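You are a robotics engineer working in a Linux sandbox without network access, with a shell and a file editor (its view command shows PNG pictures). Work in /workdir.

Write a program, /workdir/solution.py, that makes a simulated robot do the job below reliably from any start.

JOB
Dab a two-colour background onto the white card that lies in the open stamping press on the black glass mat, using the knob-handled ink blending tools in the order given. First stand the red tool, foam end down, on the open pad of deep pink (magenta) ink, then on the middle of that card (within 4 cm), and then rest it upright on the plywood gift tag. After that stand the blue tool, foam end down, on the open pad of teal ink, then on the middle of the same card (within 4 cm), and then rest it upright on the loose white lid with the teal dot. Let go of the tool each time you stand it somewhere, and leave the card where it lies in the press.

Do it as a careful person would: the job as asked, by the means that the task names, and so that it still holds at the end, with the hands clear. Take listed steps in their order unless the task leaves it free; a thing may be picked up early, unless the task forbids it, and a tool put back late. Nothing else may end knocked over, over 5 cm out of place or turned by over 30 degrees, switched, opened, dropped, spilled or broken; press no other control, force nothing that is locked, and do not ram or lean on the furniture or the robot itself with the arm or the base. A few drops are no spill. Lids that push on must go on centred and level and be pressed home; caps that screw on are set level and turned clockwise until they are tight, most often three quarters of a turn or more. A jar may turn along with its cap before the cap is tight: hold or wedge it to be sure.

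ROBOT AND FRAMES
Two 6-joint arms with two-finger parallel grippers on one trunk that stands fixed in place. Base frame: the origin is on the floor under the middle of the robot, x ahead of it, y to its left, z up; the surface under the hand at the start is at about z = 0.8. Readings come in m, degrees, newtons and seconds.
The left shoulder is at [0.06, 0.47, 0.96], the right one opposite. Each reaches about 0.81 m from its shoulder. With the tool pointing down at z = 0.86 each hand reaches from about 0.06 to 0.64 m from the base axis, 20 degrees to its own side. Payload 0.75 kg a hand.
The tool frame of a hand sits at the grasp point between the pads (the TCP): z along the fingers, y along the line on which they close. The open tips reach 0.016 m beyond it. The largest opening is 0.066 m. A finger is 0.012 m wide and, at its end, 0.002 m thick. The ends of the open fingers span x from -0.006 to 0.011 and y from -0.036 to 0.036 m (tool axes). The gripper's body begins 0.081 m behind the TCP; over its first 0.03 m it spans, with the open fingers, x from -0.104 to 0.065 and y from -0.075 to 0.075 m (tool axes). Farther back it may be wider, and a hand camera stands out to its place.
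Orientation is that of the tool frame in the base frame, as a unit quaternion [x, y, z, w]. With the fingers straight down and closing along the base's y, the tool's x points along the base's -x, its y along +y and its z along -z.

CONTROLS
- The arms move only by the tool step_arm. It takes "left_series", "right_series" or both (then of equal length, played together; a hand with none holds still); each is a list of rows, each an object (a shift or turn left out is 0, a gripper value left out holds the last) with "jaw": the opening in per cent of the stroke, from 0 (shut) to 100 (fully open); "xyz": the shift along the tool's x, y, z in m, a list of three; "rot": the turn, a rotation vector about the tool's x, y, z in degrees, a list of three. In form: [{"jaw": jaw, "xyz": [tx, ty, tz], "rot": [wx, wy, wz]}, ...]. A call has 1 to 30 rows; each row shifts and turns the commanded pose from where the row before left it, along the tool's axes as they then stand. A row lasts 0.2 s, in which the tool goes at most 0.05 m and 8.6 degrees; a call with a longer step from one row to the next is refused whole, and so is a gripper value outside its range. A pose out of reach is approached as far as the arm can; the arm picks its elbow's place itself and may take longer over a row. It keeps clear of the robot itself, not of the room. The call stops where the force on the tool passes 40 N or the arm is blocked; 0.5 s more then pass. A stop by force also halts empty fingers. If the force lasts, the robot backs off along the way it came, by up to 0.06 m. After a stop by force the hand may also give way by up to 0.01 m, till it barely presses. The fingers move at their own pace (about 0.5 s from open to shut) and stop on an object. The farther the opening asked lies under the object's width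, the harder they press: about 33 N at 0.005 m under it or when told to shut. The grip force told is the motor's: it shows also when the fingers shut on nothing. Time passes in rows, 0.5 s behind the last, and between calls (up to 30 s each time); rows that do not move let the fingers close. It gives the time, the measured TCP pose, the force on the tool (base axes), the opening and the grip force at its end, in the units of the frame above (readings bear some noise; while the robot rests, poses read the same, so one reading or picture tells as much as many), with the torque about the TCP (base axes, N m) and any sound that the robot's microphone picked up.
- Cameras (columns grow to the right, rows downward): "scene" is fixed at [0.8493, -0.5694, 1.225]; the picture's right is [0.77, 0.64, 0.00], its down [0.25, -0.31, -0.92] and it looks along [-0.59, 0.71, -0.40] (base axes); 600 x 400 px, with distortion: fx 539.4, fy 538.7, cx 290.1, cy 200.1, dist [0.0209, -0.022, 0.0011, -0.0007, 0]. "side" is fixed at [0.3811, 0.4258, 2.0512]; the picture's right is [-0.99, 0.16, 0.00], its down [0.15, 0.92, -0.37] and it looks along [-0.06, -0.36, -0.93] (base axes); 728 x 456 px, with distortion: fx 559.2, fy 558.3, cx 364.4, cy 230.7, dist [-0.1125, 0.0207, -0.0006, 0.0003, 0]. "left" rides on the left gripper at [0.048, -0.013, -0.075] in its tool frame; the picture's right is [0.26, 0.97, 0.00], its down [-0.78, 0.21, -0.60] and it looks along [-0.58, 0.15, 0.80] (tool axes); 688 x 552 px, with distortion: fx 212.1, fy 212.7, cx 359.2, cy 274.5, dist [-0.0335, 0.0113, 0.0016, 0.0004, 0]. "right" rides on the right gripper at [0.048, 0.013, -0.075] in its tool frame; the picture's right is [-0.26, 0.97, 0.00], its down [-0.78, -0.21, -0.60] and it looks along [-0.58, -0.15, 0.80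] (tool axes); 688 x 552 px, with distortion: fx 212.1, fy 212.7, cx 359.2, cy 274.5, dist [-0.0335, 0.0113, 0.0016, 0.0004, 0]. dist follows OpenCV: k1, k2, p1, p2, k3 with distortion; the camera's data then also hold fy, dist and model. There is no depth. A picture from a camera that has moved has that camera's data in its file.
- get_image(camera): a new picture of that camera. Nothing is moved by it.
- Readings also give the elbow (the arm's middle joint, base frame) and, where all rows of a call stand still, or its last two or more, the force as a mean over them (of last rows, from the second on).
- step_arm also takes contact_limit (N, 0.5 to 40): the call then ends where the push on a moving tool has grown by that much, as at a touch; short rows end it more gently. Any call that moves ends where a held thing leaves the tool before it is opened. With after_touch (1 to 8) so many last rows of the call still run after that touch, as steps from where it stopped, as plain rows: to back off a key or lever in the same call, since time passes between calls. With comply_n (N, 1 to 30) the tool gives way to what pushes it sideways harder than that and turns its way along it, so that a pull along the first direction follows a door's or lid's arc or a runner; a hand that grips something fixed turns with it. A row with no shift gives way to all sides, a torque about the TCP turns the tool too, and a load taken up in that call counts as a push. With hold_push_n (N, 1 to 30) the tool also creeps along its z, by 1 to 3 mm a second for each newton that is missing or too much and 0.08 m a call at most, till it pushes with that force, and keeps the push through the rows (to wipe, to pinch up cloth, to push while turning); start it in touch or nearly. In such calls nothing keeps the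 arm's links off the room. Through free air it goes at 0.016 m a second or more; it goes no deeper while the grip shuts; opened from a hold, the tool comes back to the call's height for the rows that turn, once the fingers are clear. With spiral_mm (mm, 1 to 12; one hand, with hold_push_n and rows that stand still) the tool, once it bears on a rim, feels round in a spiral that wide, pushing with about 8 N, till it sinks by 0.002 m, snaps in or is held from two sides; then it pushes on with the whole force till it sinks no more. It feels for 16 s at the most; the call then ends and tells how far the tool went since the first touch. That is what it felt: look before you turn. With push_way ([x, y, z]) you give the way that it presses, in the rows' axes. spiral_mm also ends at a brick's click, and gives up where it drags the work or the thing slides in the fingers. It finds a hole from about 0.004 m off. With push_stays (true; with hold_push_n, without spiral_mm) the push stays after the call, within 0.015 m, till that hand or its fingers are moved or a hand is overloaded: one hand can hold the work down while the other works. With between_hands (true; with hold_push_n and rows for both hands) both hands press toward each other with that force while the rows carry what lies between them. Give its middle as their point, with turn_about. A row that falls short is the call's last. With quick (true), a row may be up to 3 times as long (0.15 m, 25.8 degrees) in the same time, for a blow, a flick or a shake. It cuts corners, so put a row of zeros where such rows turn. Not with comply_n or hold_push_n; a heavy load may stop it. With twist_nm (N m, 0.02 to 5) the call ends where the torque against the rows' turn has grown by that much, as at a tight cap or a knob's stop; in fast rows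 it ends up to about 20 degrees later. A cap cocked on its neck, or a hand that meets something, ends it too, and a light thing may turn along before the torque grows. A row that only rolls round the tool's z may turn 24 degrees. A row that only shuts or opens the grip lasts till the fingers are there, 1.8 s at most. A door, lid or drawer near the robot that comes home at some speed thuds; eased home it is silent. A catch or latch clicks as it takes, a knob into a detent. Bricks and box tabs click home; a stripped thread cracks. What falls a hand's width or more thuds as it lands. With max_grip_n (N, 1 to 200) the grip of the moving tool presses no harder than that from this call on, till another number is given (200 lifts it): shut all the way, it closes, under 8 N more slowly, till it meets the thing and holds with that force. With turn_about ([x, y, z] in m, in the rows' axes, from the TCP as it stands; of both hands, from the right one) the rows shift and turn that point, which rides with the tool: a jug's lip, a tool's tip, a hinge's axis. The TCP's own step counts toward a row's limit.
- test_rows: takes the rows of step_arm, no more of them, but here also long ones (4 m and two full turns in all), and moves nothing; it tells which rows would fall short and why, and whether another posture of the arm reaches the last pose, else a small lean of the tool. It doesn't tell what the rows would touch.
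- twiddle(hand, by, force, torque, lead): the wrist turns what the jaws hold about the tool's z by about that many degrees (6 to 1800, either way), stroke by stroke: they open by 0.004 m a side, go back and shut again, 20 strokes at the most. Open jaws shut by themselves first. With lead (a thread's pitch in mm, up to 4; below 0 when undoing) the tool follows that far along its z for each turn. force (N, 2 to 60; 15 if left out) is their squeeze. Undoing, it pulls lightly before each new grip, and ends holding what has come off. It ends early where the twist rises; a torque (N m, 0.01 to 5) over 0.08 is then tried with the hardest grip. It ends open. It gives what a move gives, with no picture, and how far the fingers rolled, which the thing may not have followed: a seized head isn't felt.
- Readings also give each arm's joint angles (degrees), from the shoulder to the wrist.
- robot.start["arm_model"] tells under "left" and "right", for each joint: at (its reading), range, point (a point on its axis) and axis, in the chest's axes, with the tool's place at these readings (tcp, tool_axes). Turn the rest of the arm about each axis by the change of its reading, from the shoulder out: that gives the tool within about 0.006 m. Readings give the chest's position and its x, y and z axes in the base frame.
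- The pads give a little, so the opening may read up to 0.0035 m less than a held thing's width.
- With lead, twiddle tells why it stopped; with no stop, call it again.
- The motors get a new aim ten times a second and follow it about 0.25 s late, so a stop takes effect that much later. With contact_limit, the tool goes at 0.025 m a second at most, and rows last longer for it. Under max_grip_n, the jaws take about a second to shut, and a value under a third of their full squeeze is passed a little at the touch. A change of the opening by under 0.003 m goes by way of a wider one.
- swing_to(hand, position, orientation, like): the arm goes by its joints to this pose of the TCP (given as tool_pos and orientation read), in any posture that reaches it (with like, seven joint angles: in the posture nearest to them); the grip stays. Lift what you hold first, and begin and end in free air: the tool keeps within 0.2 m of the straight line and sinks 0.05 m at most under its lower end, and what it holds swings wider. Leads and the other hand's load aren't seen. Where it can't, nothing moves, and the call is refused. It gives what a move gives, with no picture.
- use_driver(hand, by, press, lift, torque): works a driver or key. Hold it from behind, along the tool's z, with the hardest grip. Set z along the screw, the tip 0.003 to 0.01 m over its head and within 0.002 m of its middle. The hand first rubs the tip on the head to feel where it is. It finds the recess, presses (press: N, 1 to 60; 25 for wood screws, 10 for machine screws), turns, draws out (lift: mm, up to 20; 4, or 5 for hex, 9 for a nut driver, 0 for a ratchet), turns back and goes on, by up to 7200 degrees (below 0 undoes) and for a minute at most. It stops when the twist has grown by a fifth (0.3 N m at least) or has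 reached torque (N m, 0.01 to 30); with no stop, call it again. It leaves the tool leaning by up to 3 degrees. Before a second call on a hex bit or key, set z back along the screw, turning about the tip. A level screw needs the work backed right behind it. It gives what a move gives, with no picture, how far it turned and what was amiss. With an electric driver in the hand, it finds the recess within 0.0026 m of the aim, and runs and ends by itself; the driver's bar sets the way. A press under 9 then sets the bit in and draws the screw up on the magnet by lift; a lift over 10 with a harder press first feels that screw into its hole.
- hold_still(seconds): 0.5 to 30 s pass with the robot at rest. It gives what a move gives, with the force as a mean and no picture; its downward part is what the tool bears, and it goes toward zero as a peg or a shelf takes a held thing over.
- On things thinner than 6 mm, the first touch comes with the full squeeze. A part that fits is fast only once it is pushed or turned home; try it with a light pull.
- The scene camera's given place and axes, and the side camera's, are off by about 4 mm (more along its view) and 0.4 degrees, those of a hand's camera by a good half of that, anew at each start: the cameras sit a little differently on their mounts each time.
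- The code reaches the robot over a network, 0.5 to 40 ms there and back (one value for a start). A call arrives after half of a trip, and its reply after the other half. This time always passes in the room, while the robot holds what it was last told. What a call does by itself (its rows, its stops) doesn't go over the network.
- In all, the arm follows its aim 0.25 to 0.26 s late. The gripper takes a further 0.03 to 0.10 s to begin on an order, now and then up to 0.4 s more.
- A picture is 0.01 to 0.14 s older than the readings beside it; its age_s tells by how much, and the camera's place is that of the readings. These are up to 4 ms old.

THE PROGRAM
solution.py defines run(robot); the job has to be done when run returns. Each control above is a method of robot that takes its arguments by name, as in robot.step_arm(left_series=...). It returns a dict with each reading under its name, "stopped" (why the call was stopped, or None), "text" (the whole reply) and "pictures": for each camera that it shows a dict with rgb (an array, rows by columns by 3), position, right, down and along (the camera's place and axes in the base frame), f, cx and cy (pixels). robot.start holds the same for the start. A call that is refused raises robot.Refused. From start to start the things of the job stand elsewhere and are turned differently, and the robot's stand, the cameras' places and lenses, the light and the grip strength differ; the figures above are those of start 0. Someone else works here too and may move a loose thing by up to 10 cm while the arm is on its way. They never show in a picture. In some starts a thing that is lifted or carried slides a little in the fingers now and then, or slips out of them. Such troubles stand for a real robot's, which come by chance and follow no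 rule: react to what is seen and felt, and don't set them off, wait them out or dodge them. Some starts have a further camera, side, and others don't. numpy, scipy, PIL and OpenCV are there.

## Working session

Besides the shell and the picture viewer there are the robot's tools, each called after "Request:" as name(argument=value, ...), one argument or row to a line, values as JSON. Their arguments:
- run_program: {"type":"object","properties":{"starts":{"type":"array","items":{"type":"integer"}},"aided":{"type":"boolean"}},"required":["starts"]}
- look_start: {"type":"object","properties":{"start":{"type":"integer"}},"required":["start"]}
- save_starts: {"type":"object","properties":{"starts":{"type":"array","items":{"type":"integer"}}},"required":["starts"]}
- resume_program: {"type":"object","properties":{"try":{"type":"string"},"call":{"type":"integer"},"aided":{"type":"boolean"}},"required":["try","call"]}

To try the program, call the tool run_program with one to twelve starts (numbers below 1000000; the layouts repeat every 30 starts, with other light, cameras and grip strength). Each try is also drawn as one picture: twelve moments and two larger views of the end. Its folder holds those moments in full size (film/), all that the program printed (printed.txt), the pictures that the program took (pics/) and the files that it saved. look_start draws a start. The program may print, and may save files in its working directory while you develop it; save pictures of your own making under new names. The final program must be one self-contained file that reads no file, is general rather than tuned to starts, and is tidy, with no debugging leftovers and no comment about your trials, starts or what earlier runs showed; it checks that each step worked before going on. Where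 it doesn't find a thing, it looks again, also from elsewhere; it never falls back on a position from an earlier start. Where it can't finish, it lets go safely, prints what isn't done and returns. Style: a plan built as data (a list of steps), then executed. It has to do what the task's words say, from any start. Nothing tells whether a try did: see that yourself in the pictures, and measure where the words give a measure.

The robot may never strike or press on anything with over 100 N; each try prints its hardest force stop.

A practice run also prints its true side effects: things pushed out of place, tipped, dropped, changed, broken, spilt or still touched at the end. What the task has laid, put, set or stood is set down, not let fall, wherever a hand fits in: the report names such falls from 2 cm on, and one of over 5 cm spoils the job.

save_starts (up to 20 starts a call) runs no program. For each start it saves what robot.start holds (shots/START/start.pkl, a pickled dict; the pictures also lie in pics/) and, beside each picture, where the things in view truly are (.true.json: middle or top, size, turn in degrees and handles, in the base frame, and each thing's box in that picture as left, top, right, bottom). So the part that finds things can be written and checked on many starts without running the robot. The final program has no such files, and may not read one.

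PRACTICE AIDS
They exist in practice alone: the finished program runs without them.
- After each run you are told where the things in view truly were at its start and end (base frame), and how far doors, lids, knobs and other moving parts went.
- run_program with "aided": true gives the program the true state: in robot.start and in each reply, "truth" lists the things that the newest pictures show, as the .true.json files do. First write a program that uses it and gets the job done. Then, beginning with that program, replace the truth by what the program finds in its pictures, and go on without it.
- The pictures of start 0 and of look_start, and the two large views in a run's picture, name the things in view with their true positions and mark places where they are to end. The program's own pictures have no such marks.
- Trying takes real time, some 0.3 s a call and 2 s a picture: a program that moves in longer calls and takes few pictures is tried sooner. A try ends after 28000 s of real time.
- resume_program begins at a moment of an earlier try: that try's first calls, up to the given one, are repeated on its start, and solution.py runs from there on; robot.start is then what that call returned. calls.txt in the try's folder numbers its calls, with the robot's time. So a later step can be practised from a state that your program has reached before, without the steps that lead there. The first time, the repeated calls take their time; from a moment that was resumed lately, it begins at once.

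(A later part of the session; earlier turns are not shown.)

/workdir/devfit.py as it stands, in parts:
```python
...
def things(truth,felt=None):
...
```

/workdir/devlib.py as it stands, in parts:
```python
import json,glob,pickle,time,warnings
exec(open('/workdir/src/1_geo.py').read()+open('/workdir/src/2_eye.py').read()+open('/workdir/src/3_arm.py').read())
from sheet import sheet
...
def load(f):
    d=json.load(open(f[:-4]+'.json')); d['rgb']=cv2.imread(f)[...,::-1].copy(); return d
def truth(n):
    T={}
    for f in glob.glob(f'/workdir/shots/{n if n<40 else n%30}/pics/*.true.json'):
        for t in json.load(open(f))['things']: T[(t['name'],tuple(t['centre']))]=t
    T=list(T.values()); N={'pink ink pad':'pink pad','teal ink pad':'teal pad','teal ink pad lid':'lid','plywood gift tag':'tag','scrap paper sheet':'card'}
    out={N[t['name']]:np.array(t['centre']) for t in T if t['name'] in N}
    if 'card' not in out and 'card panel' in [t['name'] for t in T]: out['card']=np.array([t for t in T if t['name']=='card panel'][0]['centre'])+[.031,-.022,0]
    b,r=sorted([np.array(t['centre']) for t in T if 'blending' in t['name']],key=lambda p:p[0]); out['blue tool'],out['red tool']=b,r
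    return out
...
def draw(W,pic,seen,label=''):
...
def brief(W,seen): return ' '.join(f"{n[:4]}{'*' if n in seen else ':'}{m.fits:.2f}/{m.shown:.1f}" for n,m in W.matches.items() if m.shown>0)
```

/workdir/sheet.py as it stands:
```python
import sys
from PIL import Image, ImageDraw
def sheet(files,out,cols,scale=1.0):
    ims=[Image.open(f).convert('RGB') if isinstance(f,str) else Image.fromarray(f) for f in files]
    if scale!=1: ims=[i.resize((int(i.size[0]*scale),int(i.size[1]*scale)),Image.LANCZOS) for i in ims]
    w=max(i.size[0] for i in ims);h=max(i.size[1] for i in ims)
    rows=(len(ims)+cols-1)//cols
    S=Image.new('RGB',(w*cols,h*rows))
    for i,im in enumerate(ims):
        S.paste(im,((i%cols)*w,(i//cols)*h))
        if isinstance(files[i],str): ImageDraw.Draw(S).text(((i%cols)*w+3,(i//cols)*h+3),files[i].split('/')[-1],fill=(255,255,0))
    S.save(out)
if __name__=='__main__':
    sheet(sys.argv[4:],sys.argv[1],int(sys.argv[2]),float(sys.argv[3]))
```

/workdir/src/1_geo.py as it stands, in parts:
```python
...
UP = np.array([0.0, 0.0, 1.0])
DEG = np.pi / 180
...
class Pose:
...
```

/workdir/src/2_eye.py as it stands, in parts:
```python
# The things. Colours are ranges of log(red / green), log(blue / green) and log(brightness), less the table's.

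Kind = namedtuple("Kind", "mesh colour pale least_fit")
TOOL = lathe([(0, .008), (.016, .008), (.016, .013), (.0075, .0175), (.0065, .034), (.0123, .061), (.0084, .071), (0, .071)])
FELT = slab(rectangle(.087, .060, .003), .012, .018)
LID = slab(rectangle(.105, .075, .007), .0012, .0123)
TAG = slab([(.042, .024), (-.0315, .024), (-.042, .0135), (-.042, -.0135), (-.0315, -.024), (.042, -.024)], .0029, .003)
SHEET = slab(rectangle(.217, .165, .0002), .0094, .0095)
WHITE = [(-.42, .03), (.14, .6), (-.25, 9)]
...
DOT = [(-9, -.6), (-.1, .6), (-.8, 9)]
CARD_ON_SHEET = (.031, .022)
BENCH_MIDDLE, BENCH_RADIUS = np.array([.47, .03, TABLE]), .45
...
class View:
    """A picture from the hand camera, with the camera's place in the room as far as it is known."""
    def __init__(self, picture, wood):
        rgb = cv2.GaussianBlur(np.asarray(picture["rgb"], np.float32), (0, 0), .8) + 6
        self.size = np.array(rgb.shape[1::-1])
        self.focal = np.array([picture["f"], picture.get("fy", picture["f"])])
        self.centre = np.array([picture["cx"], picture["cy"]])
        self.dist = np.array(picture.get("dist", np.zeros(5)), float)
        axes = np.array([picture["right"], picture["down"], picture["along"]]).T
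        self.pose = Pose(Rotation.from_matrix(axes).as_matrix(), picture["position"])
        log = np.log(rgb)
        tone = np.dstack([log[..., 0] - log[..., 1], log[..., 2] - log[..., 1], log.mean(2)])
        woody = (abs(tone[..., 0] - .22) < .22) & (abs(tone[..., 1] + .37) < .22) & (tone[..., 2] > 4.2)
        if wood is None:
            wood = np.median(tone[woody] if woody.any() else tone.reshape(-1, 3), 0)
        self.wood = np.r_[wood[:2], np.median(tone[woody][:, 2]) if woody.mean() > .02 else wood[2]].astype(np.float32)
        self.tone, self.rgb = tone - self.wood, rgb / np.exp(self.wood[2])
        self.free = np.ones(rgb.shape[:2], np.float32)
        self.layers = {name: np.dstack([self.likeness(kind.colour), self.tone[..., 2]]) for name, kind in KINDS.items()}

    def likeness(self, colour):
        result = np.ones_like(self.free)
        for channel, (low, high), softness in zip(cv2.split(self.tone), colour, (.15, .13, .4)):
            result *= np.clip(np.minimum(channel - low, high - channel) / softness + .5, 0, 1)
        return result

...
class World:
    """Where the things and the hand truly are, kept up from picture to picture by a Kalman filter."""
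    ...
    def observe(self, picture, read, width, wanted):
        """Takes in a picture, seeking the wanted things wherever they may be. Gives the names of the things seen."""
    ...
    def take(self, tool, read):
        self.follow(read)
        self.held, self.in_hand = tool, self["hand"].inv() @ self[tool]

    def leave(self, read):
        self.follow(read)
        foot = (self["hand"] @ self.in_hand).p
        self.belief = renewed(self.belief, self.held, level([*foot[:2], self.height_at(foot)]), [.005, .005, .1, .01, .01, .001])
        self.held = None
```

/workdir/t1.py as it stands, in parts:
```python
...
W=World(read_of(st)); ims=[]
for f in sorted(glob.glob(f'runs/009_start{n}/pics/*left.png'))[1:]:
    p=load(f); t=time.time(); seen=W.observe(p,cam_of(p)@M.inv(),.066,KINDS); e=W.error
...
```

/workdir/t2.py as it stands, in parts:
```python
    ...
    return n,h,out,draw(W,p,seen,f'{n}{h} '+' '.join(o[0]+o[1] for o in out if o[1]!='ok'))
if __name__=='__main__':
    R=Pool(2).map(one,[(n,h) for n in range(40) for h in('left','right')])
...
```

View /workdir/v/a.png

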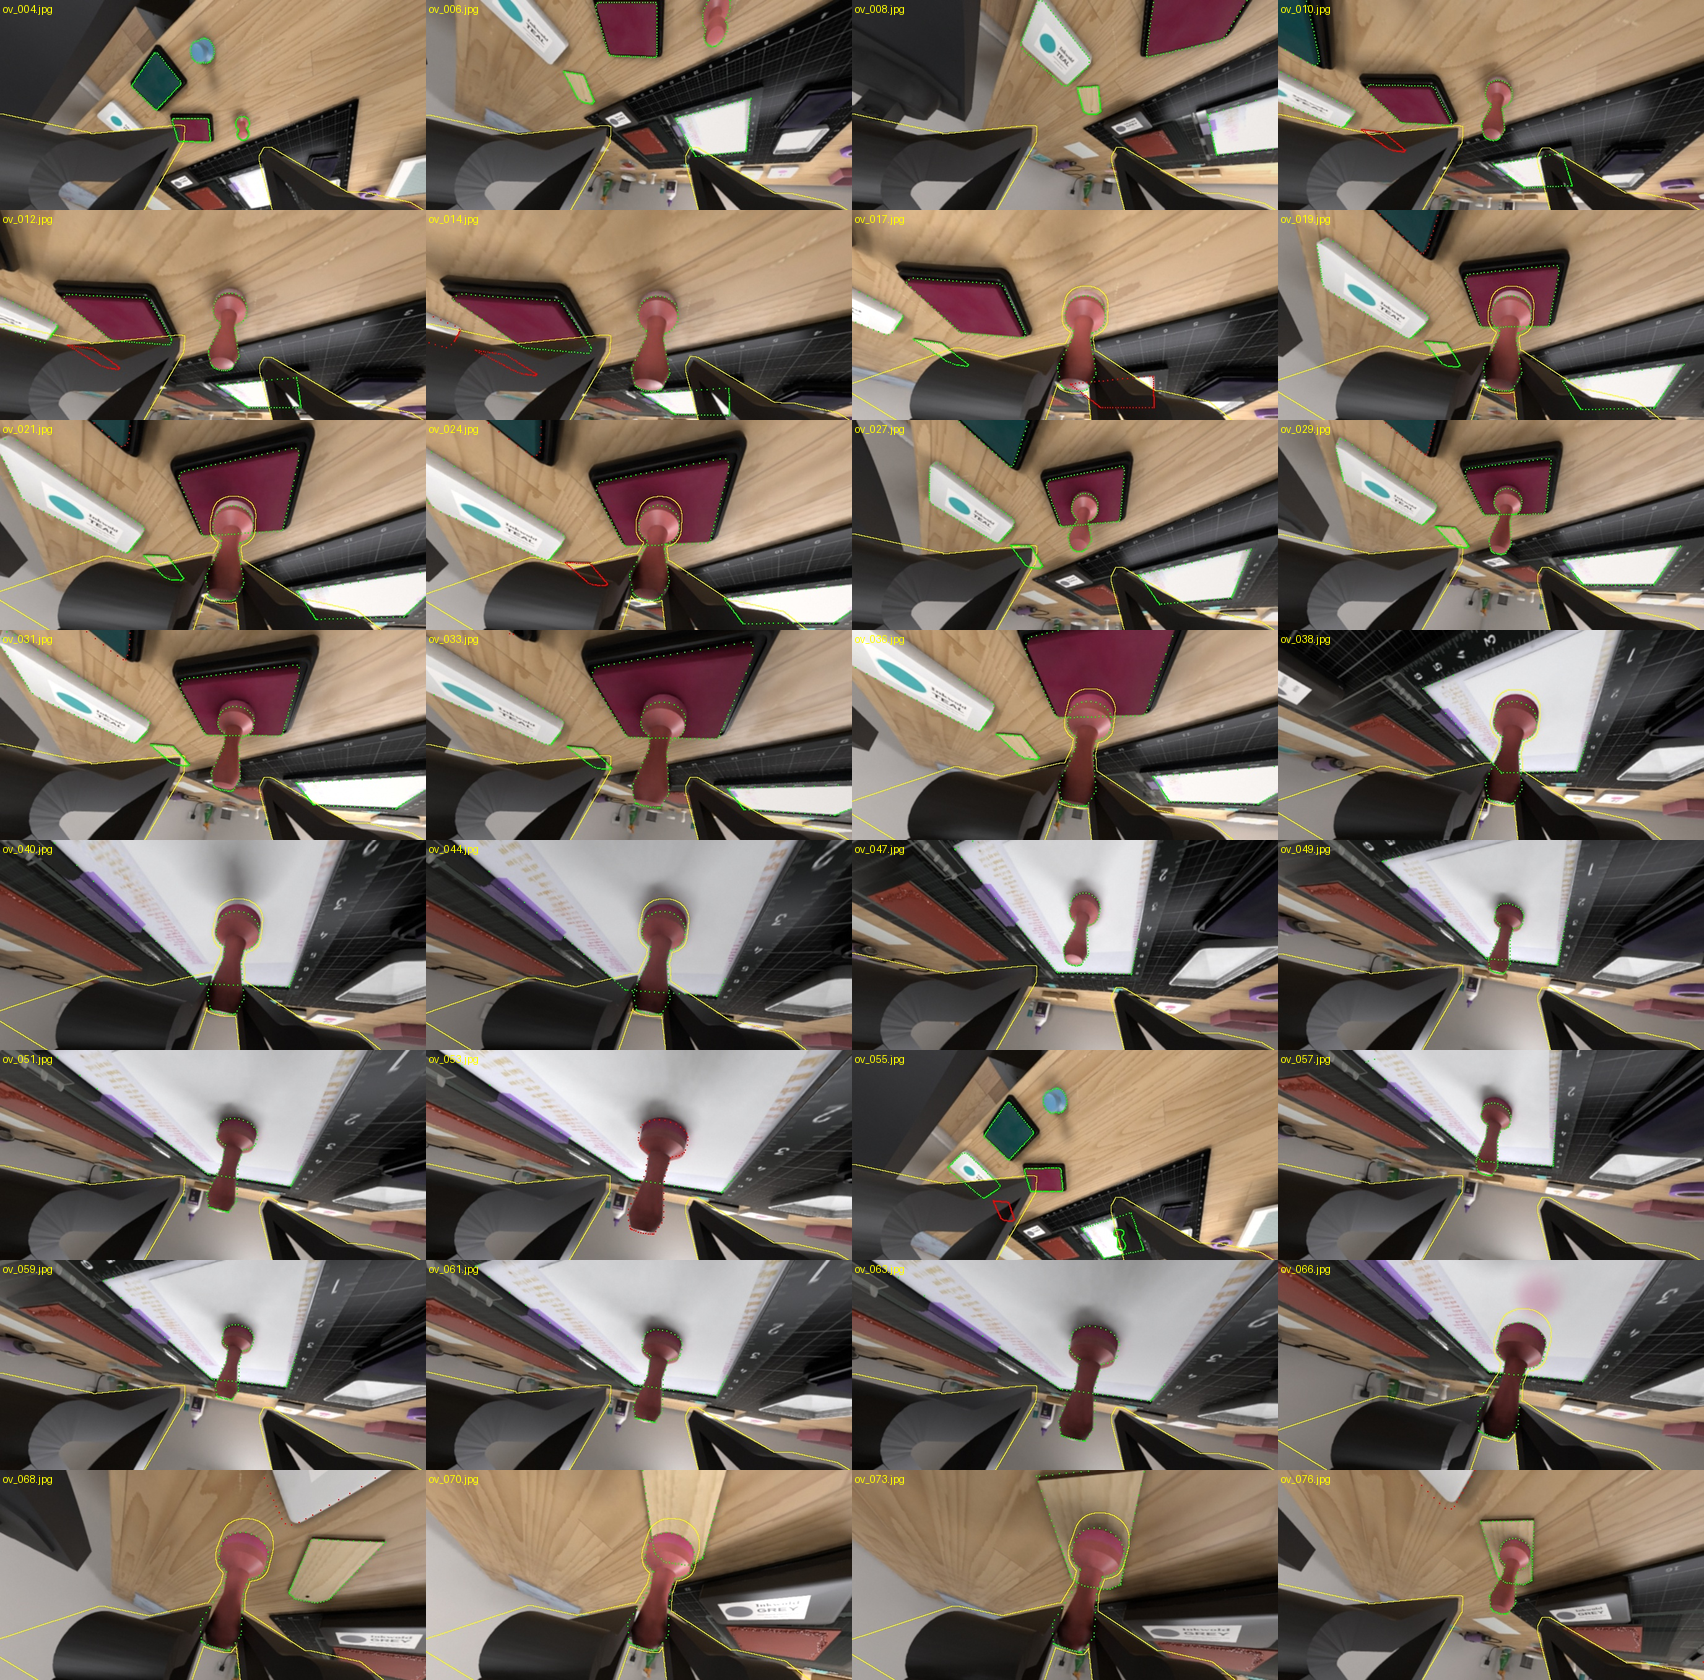

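```bash
cd /workdir && cat > /tmp/z.py <<'E'
import sys; sys.path.insert(0,'/workdir')
from devlib import *
d='runs/011_start0/pics/'; fs=sorted(glob.glob(d+'*left.png')); print([f[-12:-9] for f in fs])
wood=View(load(fs[1]),None).wood; ims=[];ims2=[]
EV=[e for e in pickle.load(open('runs/011_start0/events.pkl','rb')) if e[0]=='observe']
for e,f in zip(EV,fs[1:]):
    if e[1] in(14,21,33,40,53,66,70):
        p=load(f); v=View(p,wood); print(e[1],np.round(v.wood,2).tolist())
        c=(slice(70,310),slice(305,425)); z=lambda a:cv2.resize(a,None,fx=2,fy=2,interpolation=cv2.INTER_CUBIC)
        ims.append(z((255*(p['rgb'][c]/255.)**.7).astype(np.uint8)))
        t=v.tone[c]; a,b=t[...,0]+.19,t[...,1]-.28
        hue=np.degrees(np.arctan2(b,a)); sat=np.hypot(a,b)
        ims2.append(z(cv2.cvtColor(np.dstack([(hue*1.5+60)%180,np.clip(sat*500,0,255),np.full_like(hue,255)]).astype(np.uint8),cv2.COLOR_HSV2RGB)))
        col=364 if e[1]!=14 else 372
        print('   ',' '.join(f"{r}:{hue[r-70,col-305]:.0f}/{sat[r-70,col-305]:.2f}/{t[r-70,col-305,2]:.1f}" for r in range(110,300,16)))
sheet(ims+ims2,'v/a.png',7)
E
python /tmp/z.py
```

```text
['000', '004', '007', '009', '012', '014', '016', '020', '022', '025', '028', '032', '034', '037', '039', '043', '045', '048', '052', '056', '058', '061', '063', '066', '068', '071', '073', '075', '079', '082', '084', '088', '091']
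14 [0.18000000715255737, -0.25999999046325684, 5.039999961853027]
    110:-53/0.37/-0.3 126:-51/0.36/-0.5 142:-7/0.67/-0.6 158:-0/0.42/-0.1 174:-7/0.68/-0.5 190:-6/0.69/-0.5 206:-8/0.69/-0.5 222:-10/0.69/-0.5 238:-9/0.69/-0.6 254:-9/0.67/-0.7 270:-12/0.67/-0.9 286:1/0.18/0.4
21 [0.18000000715255737, -0.25999999046325684, 5.010000228881836]
    110:22/1.14/-1.1 126:22/1.12/-1.0 142:-4/0.62/-0.3 158:-0/0.53/-0.2 174:-4/0.66/-0.4 190:-4/0.67/-0.4 206:-5/0.70/-0.5 222:-10/0.72/-0.7 238:-12/0.72/-0.9 254:-13/0.68/-1.0 270:-10/0.63/-1.1 286:-3/0.46/-0.7
33 [0.18000000715255737, -0.25999999046325684, 4.940000057220459]
    110:21/0.91/-0.7 126:-0/0.70/-0.6 142:-1/0.61/-0.4 158:-4/0.69/-0.8 174:-11/0.70/-0.8 190:-12/0.73/-0.9 206:-9/0.75/-0.9 222:-9/0.73/-0.8 238:-7/0.69/-0.7 254:-6/0.65/-0.7 270:-6/0.64/-0.7 286:-29/0.30/-0.4
40 [0.18000000715255737, -0.25999999046325684, 4.760000228881836]
    110:19/0.64/-0.3 126:-1/0.56/-0.3 142:1/0.64/-0.4 158:-1/0.57/-0.4 174:-1/0.48/-0.2 190:-1/0.54/-0.3 206:-2/0.60/-0.5 222:-3/0.63/-0.6 238:-6/0.68/-0.9 254:-8/0.63/-1.1 270:-7/0.63/-1.2 286:-15/0.16/0.2
53 [0.18000000715255737, -0.25999999046325684, 5.010000228881836]
    110:5/0.17/-0.6 126:9/0.59/-0.7 142:-2/0.65/-0.8 158:-1/0.66/-0.9 174:-2/0.53/-0.7 190:-2/0.56/-0.7 206:-2/0.60/-0.7 222:-3/0.61/-0.9 238:-4/0.63/-0.9 254:-5/0.66/-1.0 270:-7/0.67/-1.2 286:-5/0.61/-1.2
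66 [0.18000000715255737, -0.25999999046325684, 4.78000020980835]
    110:16/0.43/-0.2 126:-1/0.53/-0.3 142:-2/0.64/-0.7 158:-1/0.57/-0.4 174:17/0.06/0.4 190:1/0.62/-0.6 206:-1/0.69/-0.7 222:-5/0.69/-0.9 238:-5/0.70/-1.0 254:-8/0.70/-1.1 270:-10/0.66/-1.4 286:-4/0.58/-1.5
70 [0.18000000715255737, -0.25999999046325684, 5.03000020980835]
    110:13/0.76/-0.3 126:-5/0.63/-0.2 142:-2/0.60/-0.3 158:-4/0.53/-0.4 174:-39/0.37/-0.1 190:-18/0.60/-0.5 206:-9/0.68/-0.7 222:-9/0.68/-0.8 238:-10/0.69/-0.8 254:-10/0.71/-1.1 270:-8/0.75/-1.1 286:-2/0.57/-0.9
```

View /workdir/v/a.png

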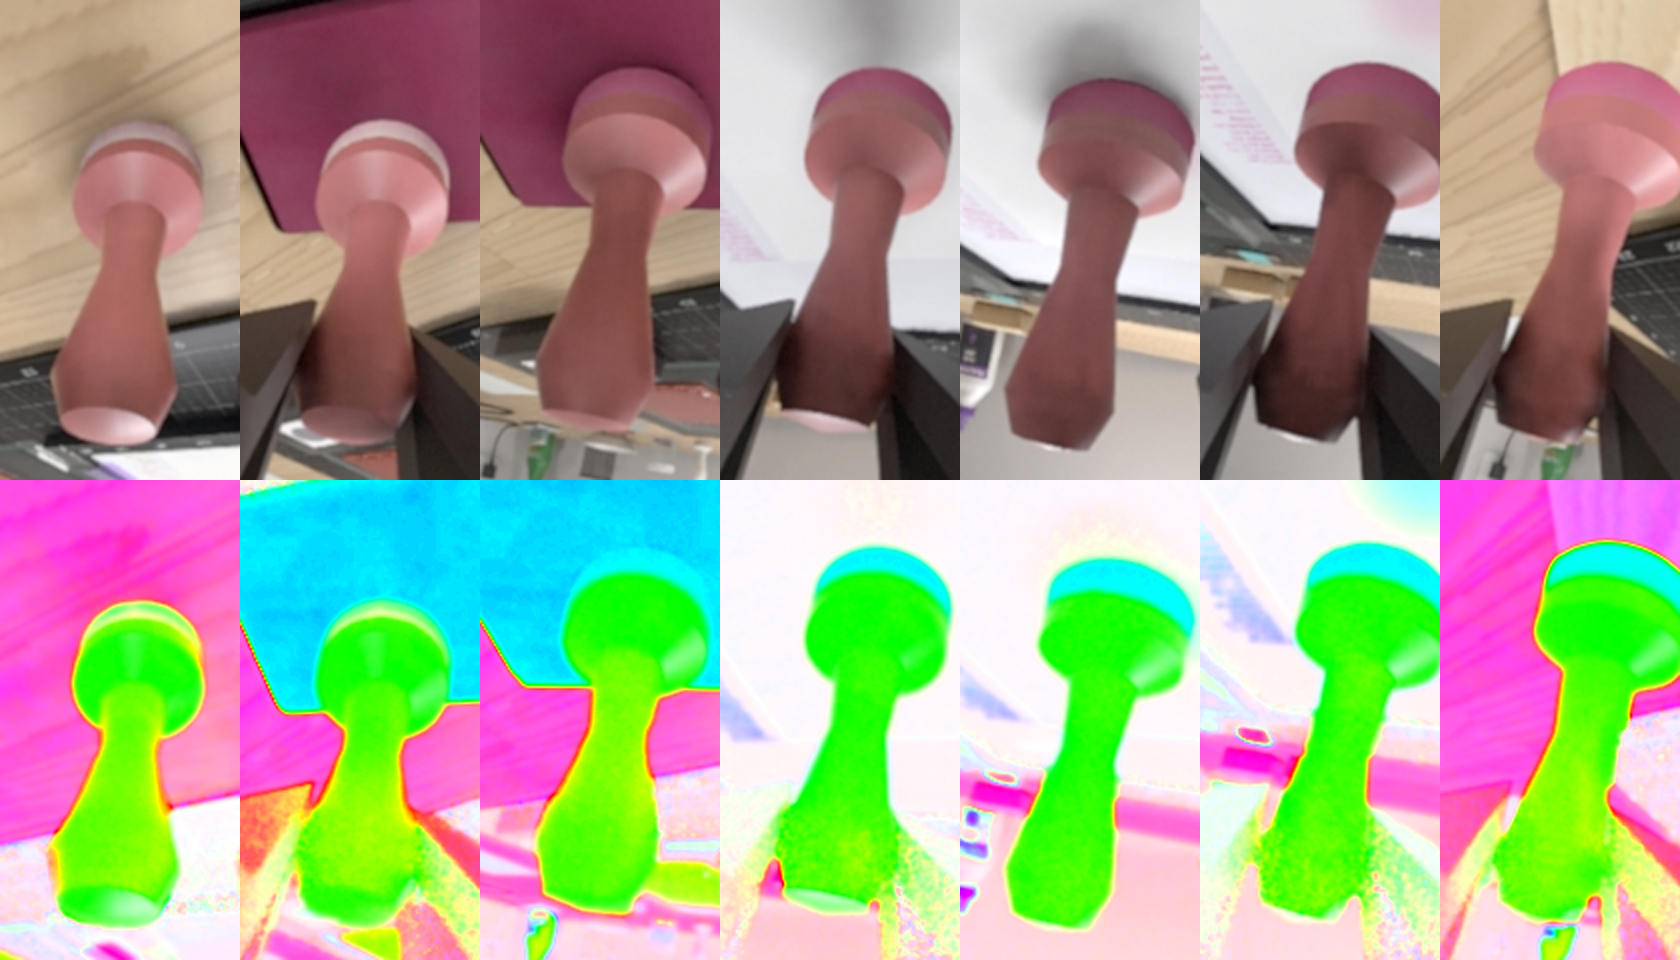

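```bash
cd /workdir && python - <<'E'
s=open('src/2_eye.py').read()
s=s.replace("# The things. Colours are ranges of log(red / green), log(blue / green) and log(brightness), less the table's.",
"# The things. A colour is a range each of hue (degrees), saturation and log brightness, with the table's wood as the standard.")
a=s.index('WHITE = '); b=s.index('CARD_ON_SHEET')
s=s[:a]+'''WHITE = [(-999, 999), (-1, .17), (-.25, 9)]
KINDS = {
    "pink pad": Kind(FELT, [(10, 45), (.5, 9), (-9, 9)], False, .65),
    "teal pad": Kind(FELT, [(167, 210), (.35, 9), (-9, -.2)], False, .65),
    "lid": Kind(LID, WHITE, True, .65),
    "card": Kind(SHEET, WHITE, True, .65),
    "red tool": Kind(TOOL, [(-27, 7), (.33, 1), (-2.2, 9)], False, .65),
    "blue tool": Kind(TOOL, [(120, 167), (.17, .7), (-9, 9)], False, .65),
    "tag": Kind(TAG, [(-85, -35), (.14, .42), (-.5, 9)], True, .85),
}
TOOLS = ("red tool", "blue tool")
DOT = [(165, 210), (.4, 9), (-.8, 9)]
GREY_FROM_WOOD = np.float32([-.19, .28, 0])
'''+s[b:]
s=s.replace('''        self.tone, self.rgb = tone - self.wood, rgb / np.exp(self.wood[2])
''','''        red, blue, light = cv2.split(tone - self.wood - GREY_FROM_WOOD)
        self.tone = (np.degrees(np.arctan2(blue, red)) + 120) % 360 - 120, np.hypot(red, blue), light
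        self.rgb = rgb / np.exp(self.wood[2])
''').replace("self.tone[..., 2]]) for","light]) for").replace("zip(cv2.split(self.tone), colour, (.15, .13, .4))","zip(self.tone, colour, (9, .13, .4))")
open('src/2_eye.py','w').write(s)
E
cat > replay.py <<'E'
from devlib import *
import sys
def replay(d,show=None,quiet=False,stop=999):
    EV=pickle.load(open(d+'/events.pkl','rb')); fs=iter(sorted(glob.glob(d+'/pics/*left.png'))[1:]); W=None; ims=[]; rec=[]
    for e in EV:
        if e[0]=='take': W.take(e[1],Pose(e[2],e[3])); continue
        if e[0]=='leave': W.leave(Pose(e[1],e[2]),*e[3:]); continue
        if e[0]!='observe': getattr(W,e[0])(*e[1:]); continue
        _,n,pic,R,p,width,wanted,tr=e; pic=dict(pic,rgb=cv2.imread(next(fs))[...,::-1].copy()); W=W or World(Pose(R,p))
        if n>stop: break
        seen=W.observe(pic,Pose(R,p),width,wanted); er=W.error; x=''; r=dict(n=n,seen=seen,m=dict(W.matches))
        if W.held:
            T=W['hand']@W.in_hand; tilt=np.degrees(np.arccos(T.R[2,2])); x=f"HELD {W.grip_match:.2f} knob {W.in_hand(.059*UP)*1000} tilt {tilt:.1f} z {T.p[2]:.4f}"; r['grip']=W.grip_match
            tt=sorted([t for t in tr or [] if 'blending' in t['name']],key=lambda t:np.linalg.norm(t['centre']-T.p))
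            if tt: x+=f" | dz {(T(.0355*UP)[2]-tt[0]['centre'][2])*1000:.1f} truetilt {tt[0].get('tilt')}"; r.update(dz=(T(.0355*UP)[2]-tt[0]['centre'][2])*1000,dt=tilt-tt[0].get('tilt',0))
        rec.append(r)
        if not quiet: print(n,er[:3]/DEG,er[3:]*1000,brief(W,seen),x)
        if show and n in show: ims.append(draw(W,pic,seen,str(n)))
    if ims: sheet(ims,'v/a.png',min(3,len(ims)),1 if len(ims)<3 else .8)
    return rec,W
if __name__=='__main__': replay(sys.argv[1],[int(a) for a in sys.argv[2:]])
E
export OMP_NUM_THREADS=1; python t2.py; python replay.py runs/011_start0 | cut -c1-200
```

```text
pink pad ok [79. 95. 99.] 26 ['13l WRONG 0.78/0.9 d0.43']
teal pad ok [86. 98. 99.] 54 []
lid ok [ 75.  94. 100.] 52 []
card ok [66. 70. 91.] 27 ['12l MISS 0.00/0.0 d0.56']
red tool ok [72. 83. 95.] 39 ['4r WRONG 0.67/1.0 d0.70', '10r WRONG 0.68/1.0 d0.64', '12r WRONG 0.68/1.0 d0.72', '13l MISS 0.00/0.0 d0.29', '32r WRONG 0.68/1.0 d0.65']
blue tool ok [83. 87. 98.] 47 ['8r WRONG 0.85/0.7 d0.41']
tag ok [ 92.  98. 100.] 59 []
4 [-4.1 -0.7  0.1] [-0.2  1.7  4.7] pink*1.00/0.8 teal*0.99/1.0 red *0.97/1.0 blue*1.00/1.0 
6 [-4.8 -1.  -1. ] [0.4 3.3 4.6] pink*1.00/0.7 red *0.98/0.8 card*0.94/0.8 tag*0.97/1.0 
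8 [-4.4  0.8  1.7] [-1.4  1.9 10.7] pink*1.00/0.6 card*0.88/0.5 tag*0.99/1.0 lid*0.65/1.0 
10 [-4.4 -1.2  3.2] [2.2 4.  7.1] pink*0.95/1.0 teal*1.00/0.3 lid*1.00/0.6 card*0.99/0.6 red *0.96/1.0 tag:0.47/0.3 
12 [-4.2 -1.3  3.3] [2.2 3.5 6.4] pink*0.95/0.7 lid*1.00/0.3 card*0.94/0.5 red *0.92/1.0 
14 [-4.  -1.5  3.5] [2.1 3.2 6. ] pink*0.96/0.6 card*0.93/0.5 red *0.86/1.0 
17 [-4.1 -1.8  3.6] [1.1 2.9 7.3] pink*0.94/1.0 lid*1.00/0.4 card:0.99/0.2 tag*0.95/0.4 HELD 0.86 knob [ 4.7 -0.3 -2.9] tilt 1.0 z 0.8232 | dz -1.3 truetilt 1
19 [-4.4 -0.   2.7] [1.7 1.7 7. ] pink*0.90/0.8 teal:1.00/0.2 lid*0.98/1.0 card*0.90/0.5 tag*0.95/0.4 HELD 0.75 knob [ 4.4 -0.5 -3. ] tilt 1.6 z 0.8522 | dz -0.3 truetilt 2
21 [-4.4 -0.2  2.9] [1.6 1.4 7.4] pink*0.93/0.9 teal:1.00/0.1 lid*0.99/0.9 card*0.87/0.5 tag*0.94/0.4 HELD 0.93 knob [ 4.5 -0.3 -3. ] tilt 0.4 z 0.8344 | dz -0.1 truetilt 0
24 [-4.7 -0.6  3.2] [1.6 1.6 6.3] pink*0.99/0.9 teal:1.00/0.1 lid*0.98/0.8 card*1.00/0.4 tag:0.88/0.2 HELD 0.88 knob [ 6.2 -1.7 -3.9] tilt 3.8 z 0.8164 | dz -1.2 truetilt 0
27 [-4.3 -0.4  2.7] [-0.1  0.8  8.7] pink*0.92/1.0 teal*1.00/0.3 lid*0.99/1.0 card*0.92/0.7 red *0.85/1.0 tag*0.96/0.6 
29 [-4.4 -0.4  3.1] [ 1.9  3.5 11. ] pink*0.83/1.0 teal:1.00/0.2 lid*0.99/1.0 card*0.92/1.0 red *0.92/1.0 tag*0.97/0.9 
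31 [-4.5 -0.5  3.2] [2.3 4.5 9.8] pink*0.90/1.0 teal:1.00/0.1 lid*1.00/1.0 card*0.94/0.8 red *0.91/1.0 tag*0.96/0.7 
33 [-4.4 -0.6  3.2] [ 2.3  4.4 10.1] pink*0.83/1.0 lid*1.00/0.7 card*0.79/0.6 red *0.90/1.0 tag*0.94/0.5 
36 [-4.7 -0.7  3. ] [1.6 3.9 9.6] pink*0.96/0.6 lid*1.00/0.7 card*0.84/0.8 tag*0.96/1.0 HELD 0.90 knob [ 5.3 -0.2  0.5] tilt 2.4 z 0.8400 | dz -3.5 truetilt 0
38 [-3.2 -2.   3.2] [9.7 5.8 8.8] card*0.90/0.7 HELD 0.80 knob [ 5.  -0.7  2.4] tilt 3.3 z 0.8501 | dz -4.5 truetilt 2
40 [-3.1 -2.1  2.8] [8.4 6.7 9.3] card*0.86/0.4 HELD 0.78 knob [ 5.6 -0.7  1.7] tilt 1.7 z 0.8229 | dz -3.6 truetilt 3
44 [-3.2 -2.   2.9] [7.7 7.4 9.8] card*0.85/0.4 HELD 0.78 knob [ 5.8 -0.6  2. ] tilt 1.1 z 0.8070 | dz -2.5 truetilt 3
47 [-3.6 -1.9  2.4] [11.   7.1 10.1] card*0.91/0.7 red *0.96/1.0 
49 [-3.5 -2.   3. ] [ 8.7 10.1 13.1] card*0.85/0.9 red *0.89/1.0 
51 [-3.8 -1.7  2.6] [ 7.7 10.2 12.9] card*0.82/0.7 red *0.97/1.0 
53 [-3.8 -2.   3.1] [ 8.6 11.1 12.5] card*0.84/0.7 red *0.96/1.0 
55 [-3.4 -0.9  0.6] [-1.5 -4.1  5.3] pink*1.00/0.8 teal*1.00/1.0 lid*0.73/0.6 card*0.90/0.5 red *0.71/0.5 blue*1.00/1.0 
57 [-2.6 -1.2 -0.3] [ 4.7 11.4 18.2] card*0.68/0.8 red *0.70/1.0 
59 [-3.6 -1.6  0.4] [ 6.7  7.3 13.4] card*0.83/0.8 red *0.77/1.0 
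61 [-3.7 -1.8  0.7] [ 6.4  7.8 12.8] card*0.83/0.7 red *0.97/1.0 
63 [-3.9 -1.9  0.9] [ 5.8  7.3 12.5] card*0.82/0.7 red *0.98/1.0 
66 [-3.7 -2.1  1. ] [ 6.9  6.8 12. ] card*0.88/0.5 HELD 0.90 knob [-0.2 -0.7  2.5] tilt 3.3 z 0.8386 | dz -1.9 truetilt 2
68 [-4.4  1.   0.5] [-4.4  0.5  8.9] lid:1.00/0.2 tag*0.99/1.0 HELD 0.88 knob [-0.6 -0.5  2.7] tilt 15.1 z 0.8466 | dz -3.1 truetilt 16
70 [-5.2  1.   0.5] [-1.3 -0.9 18.8] tag*1.00/0.4 HELD 0.89 knob [-0.3 -0.5  2.3] tilt 12.3 z 0.8320 | dz -2.3 truetilt 12
73 [-4.6  0.7  0.7] [-5.7  5.8  9.8] tag*0.83/0.8 HELD 0.88 knob [-0.7 -0.2  2.1] tilt 15.7 z 0.8048 | dz -2.0 truetilt 17
76 [-4.5  0.7  1. ] [-3.   2.9 10.1] lid:1.00/0.1 red *0.78/1.0 tag*0.86/1.0 
```

```bash
cd /workdir && cat build.sh && wc -l src/*.py && cat src/1_geo.py
```

```text
#!/bin/sh
# ./build.sh dev|final
cd /workdir; cat src/1_geo.py src/2_eye.py src/3_arm.py src/4_job.py > solution.py
[ "$1" = dev ] && cat src/dev.py >> solution.py
python -m py_compile solution.py && wc -l solution.py
   85 src/1_geo.py
  344 src/2_eye.py
  105 src/3_arm.py
  204 src/4_job.py
   58 src/dev.py
  796 total
"""Dabs a two-colour background onto the card in the stamping press with two knob-handled blending tools.

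The left arm does the work. Its hand camera finds every thing by fitting the thing's outline to the picture, and the
same fit tells how the hand truly lies, which its readings do not.
"""
from collections import namedtuple

import cv2
import numpy as np
from scipy.spatial.transform import Rotation

PLAN = [
    ("red tool", "pink pad"),
    ("red tool", "card"),
    ("red tool", "tag"),
    ("blue tool", "teal pad"),
    ("blue tool", "card"),
    ("blue tool", "lid"),
]

UP = np.array([0.0, 0.0, 1.0])
DEG = np.pi / 180
TABLE = 0.8


# Geometry

def turn(vector):
    return cv2.Rodrigues(np.asarray(vector, float))[0]


def turn_vector(matrix):
    return Rotation.from_matrix(matrix).as_rotvec()


class Pose:
    def __init__(self, R, p):
        self.R, self.p = np.array(R, float), np.array(p, float)

    def __matmul__(self, other):
        return Pose(self.R @ other.R, self.R @ other.p + self.p)

    def __call__(self, points):
        return np.asarray(points, float) @ self.R.T + self.p

    def inv(self):
        return Pose(self.R.T, -self.R.T @ self.p)

    def nudged(self, twist):
        return Pose(turn(twist[:3]) @ self.R, self.p + twist[3:])

    def twist_from(self, other):
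        return np.r_[turn_vector(self.R @ other.R.T), self.p - other.p]


def level(position, yaw=0.0):
    return Pose(turn(yaw * UP), position)


def beads(corners, step=0.004):
    """Evenly spaced points along the lines through the corners."""
    corners = np.array(corners, float)
    return np.vstack([np.linspace(a, b, max(1, round(np.linalg.norm(b - a) / step)), endpoint=False)
                      for a, b in zip(corners, corners[1:])] + [corners[-1]])


def rectangle(length, width, radius):
    return [np.array([sx * (length / 2 - radius), sy * (width / 2 - radius)]) + radius * np.array([np.cos(a), np.sin(a)])
            for k, (sx, sy) in enumerate([(1, 1), (-1, 1), (-1, -1), (1, -1)])
            for a in (k + np.linspace(0, 1, 3)) * np.pi / 2]


def slab(corners, low, high):
    """A mesh (rings by points by xyz) of an upright prism."""
    outline = beads([*corners, corners[0]], np.ptp(corners) / 24)[:-1]
    return np.array([np.c_[outline * scale, np.full(len(outline), z)]
                     for scale, z in ((0, low), (1, low), (1, high), (0, high))])


def lathe(profile):
    """A mesh of a turned part, from (radius, height) pairs."""
    angle = np.linspace(0, 2 * np.pi, 32, endpoint=False)
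    return np.array([np.c_[r * np.cos(angle), r * np.sin(angle), np.full(32, z)] for r, z in beads(profile)])
```

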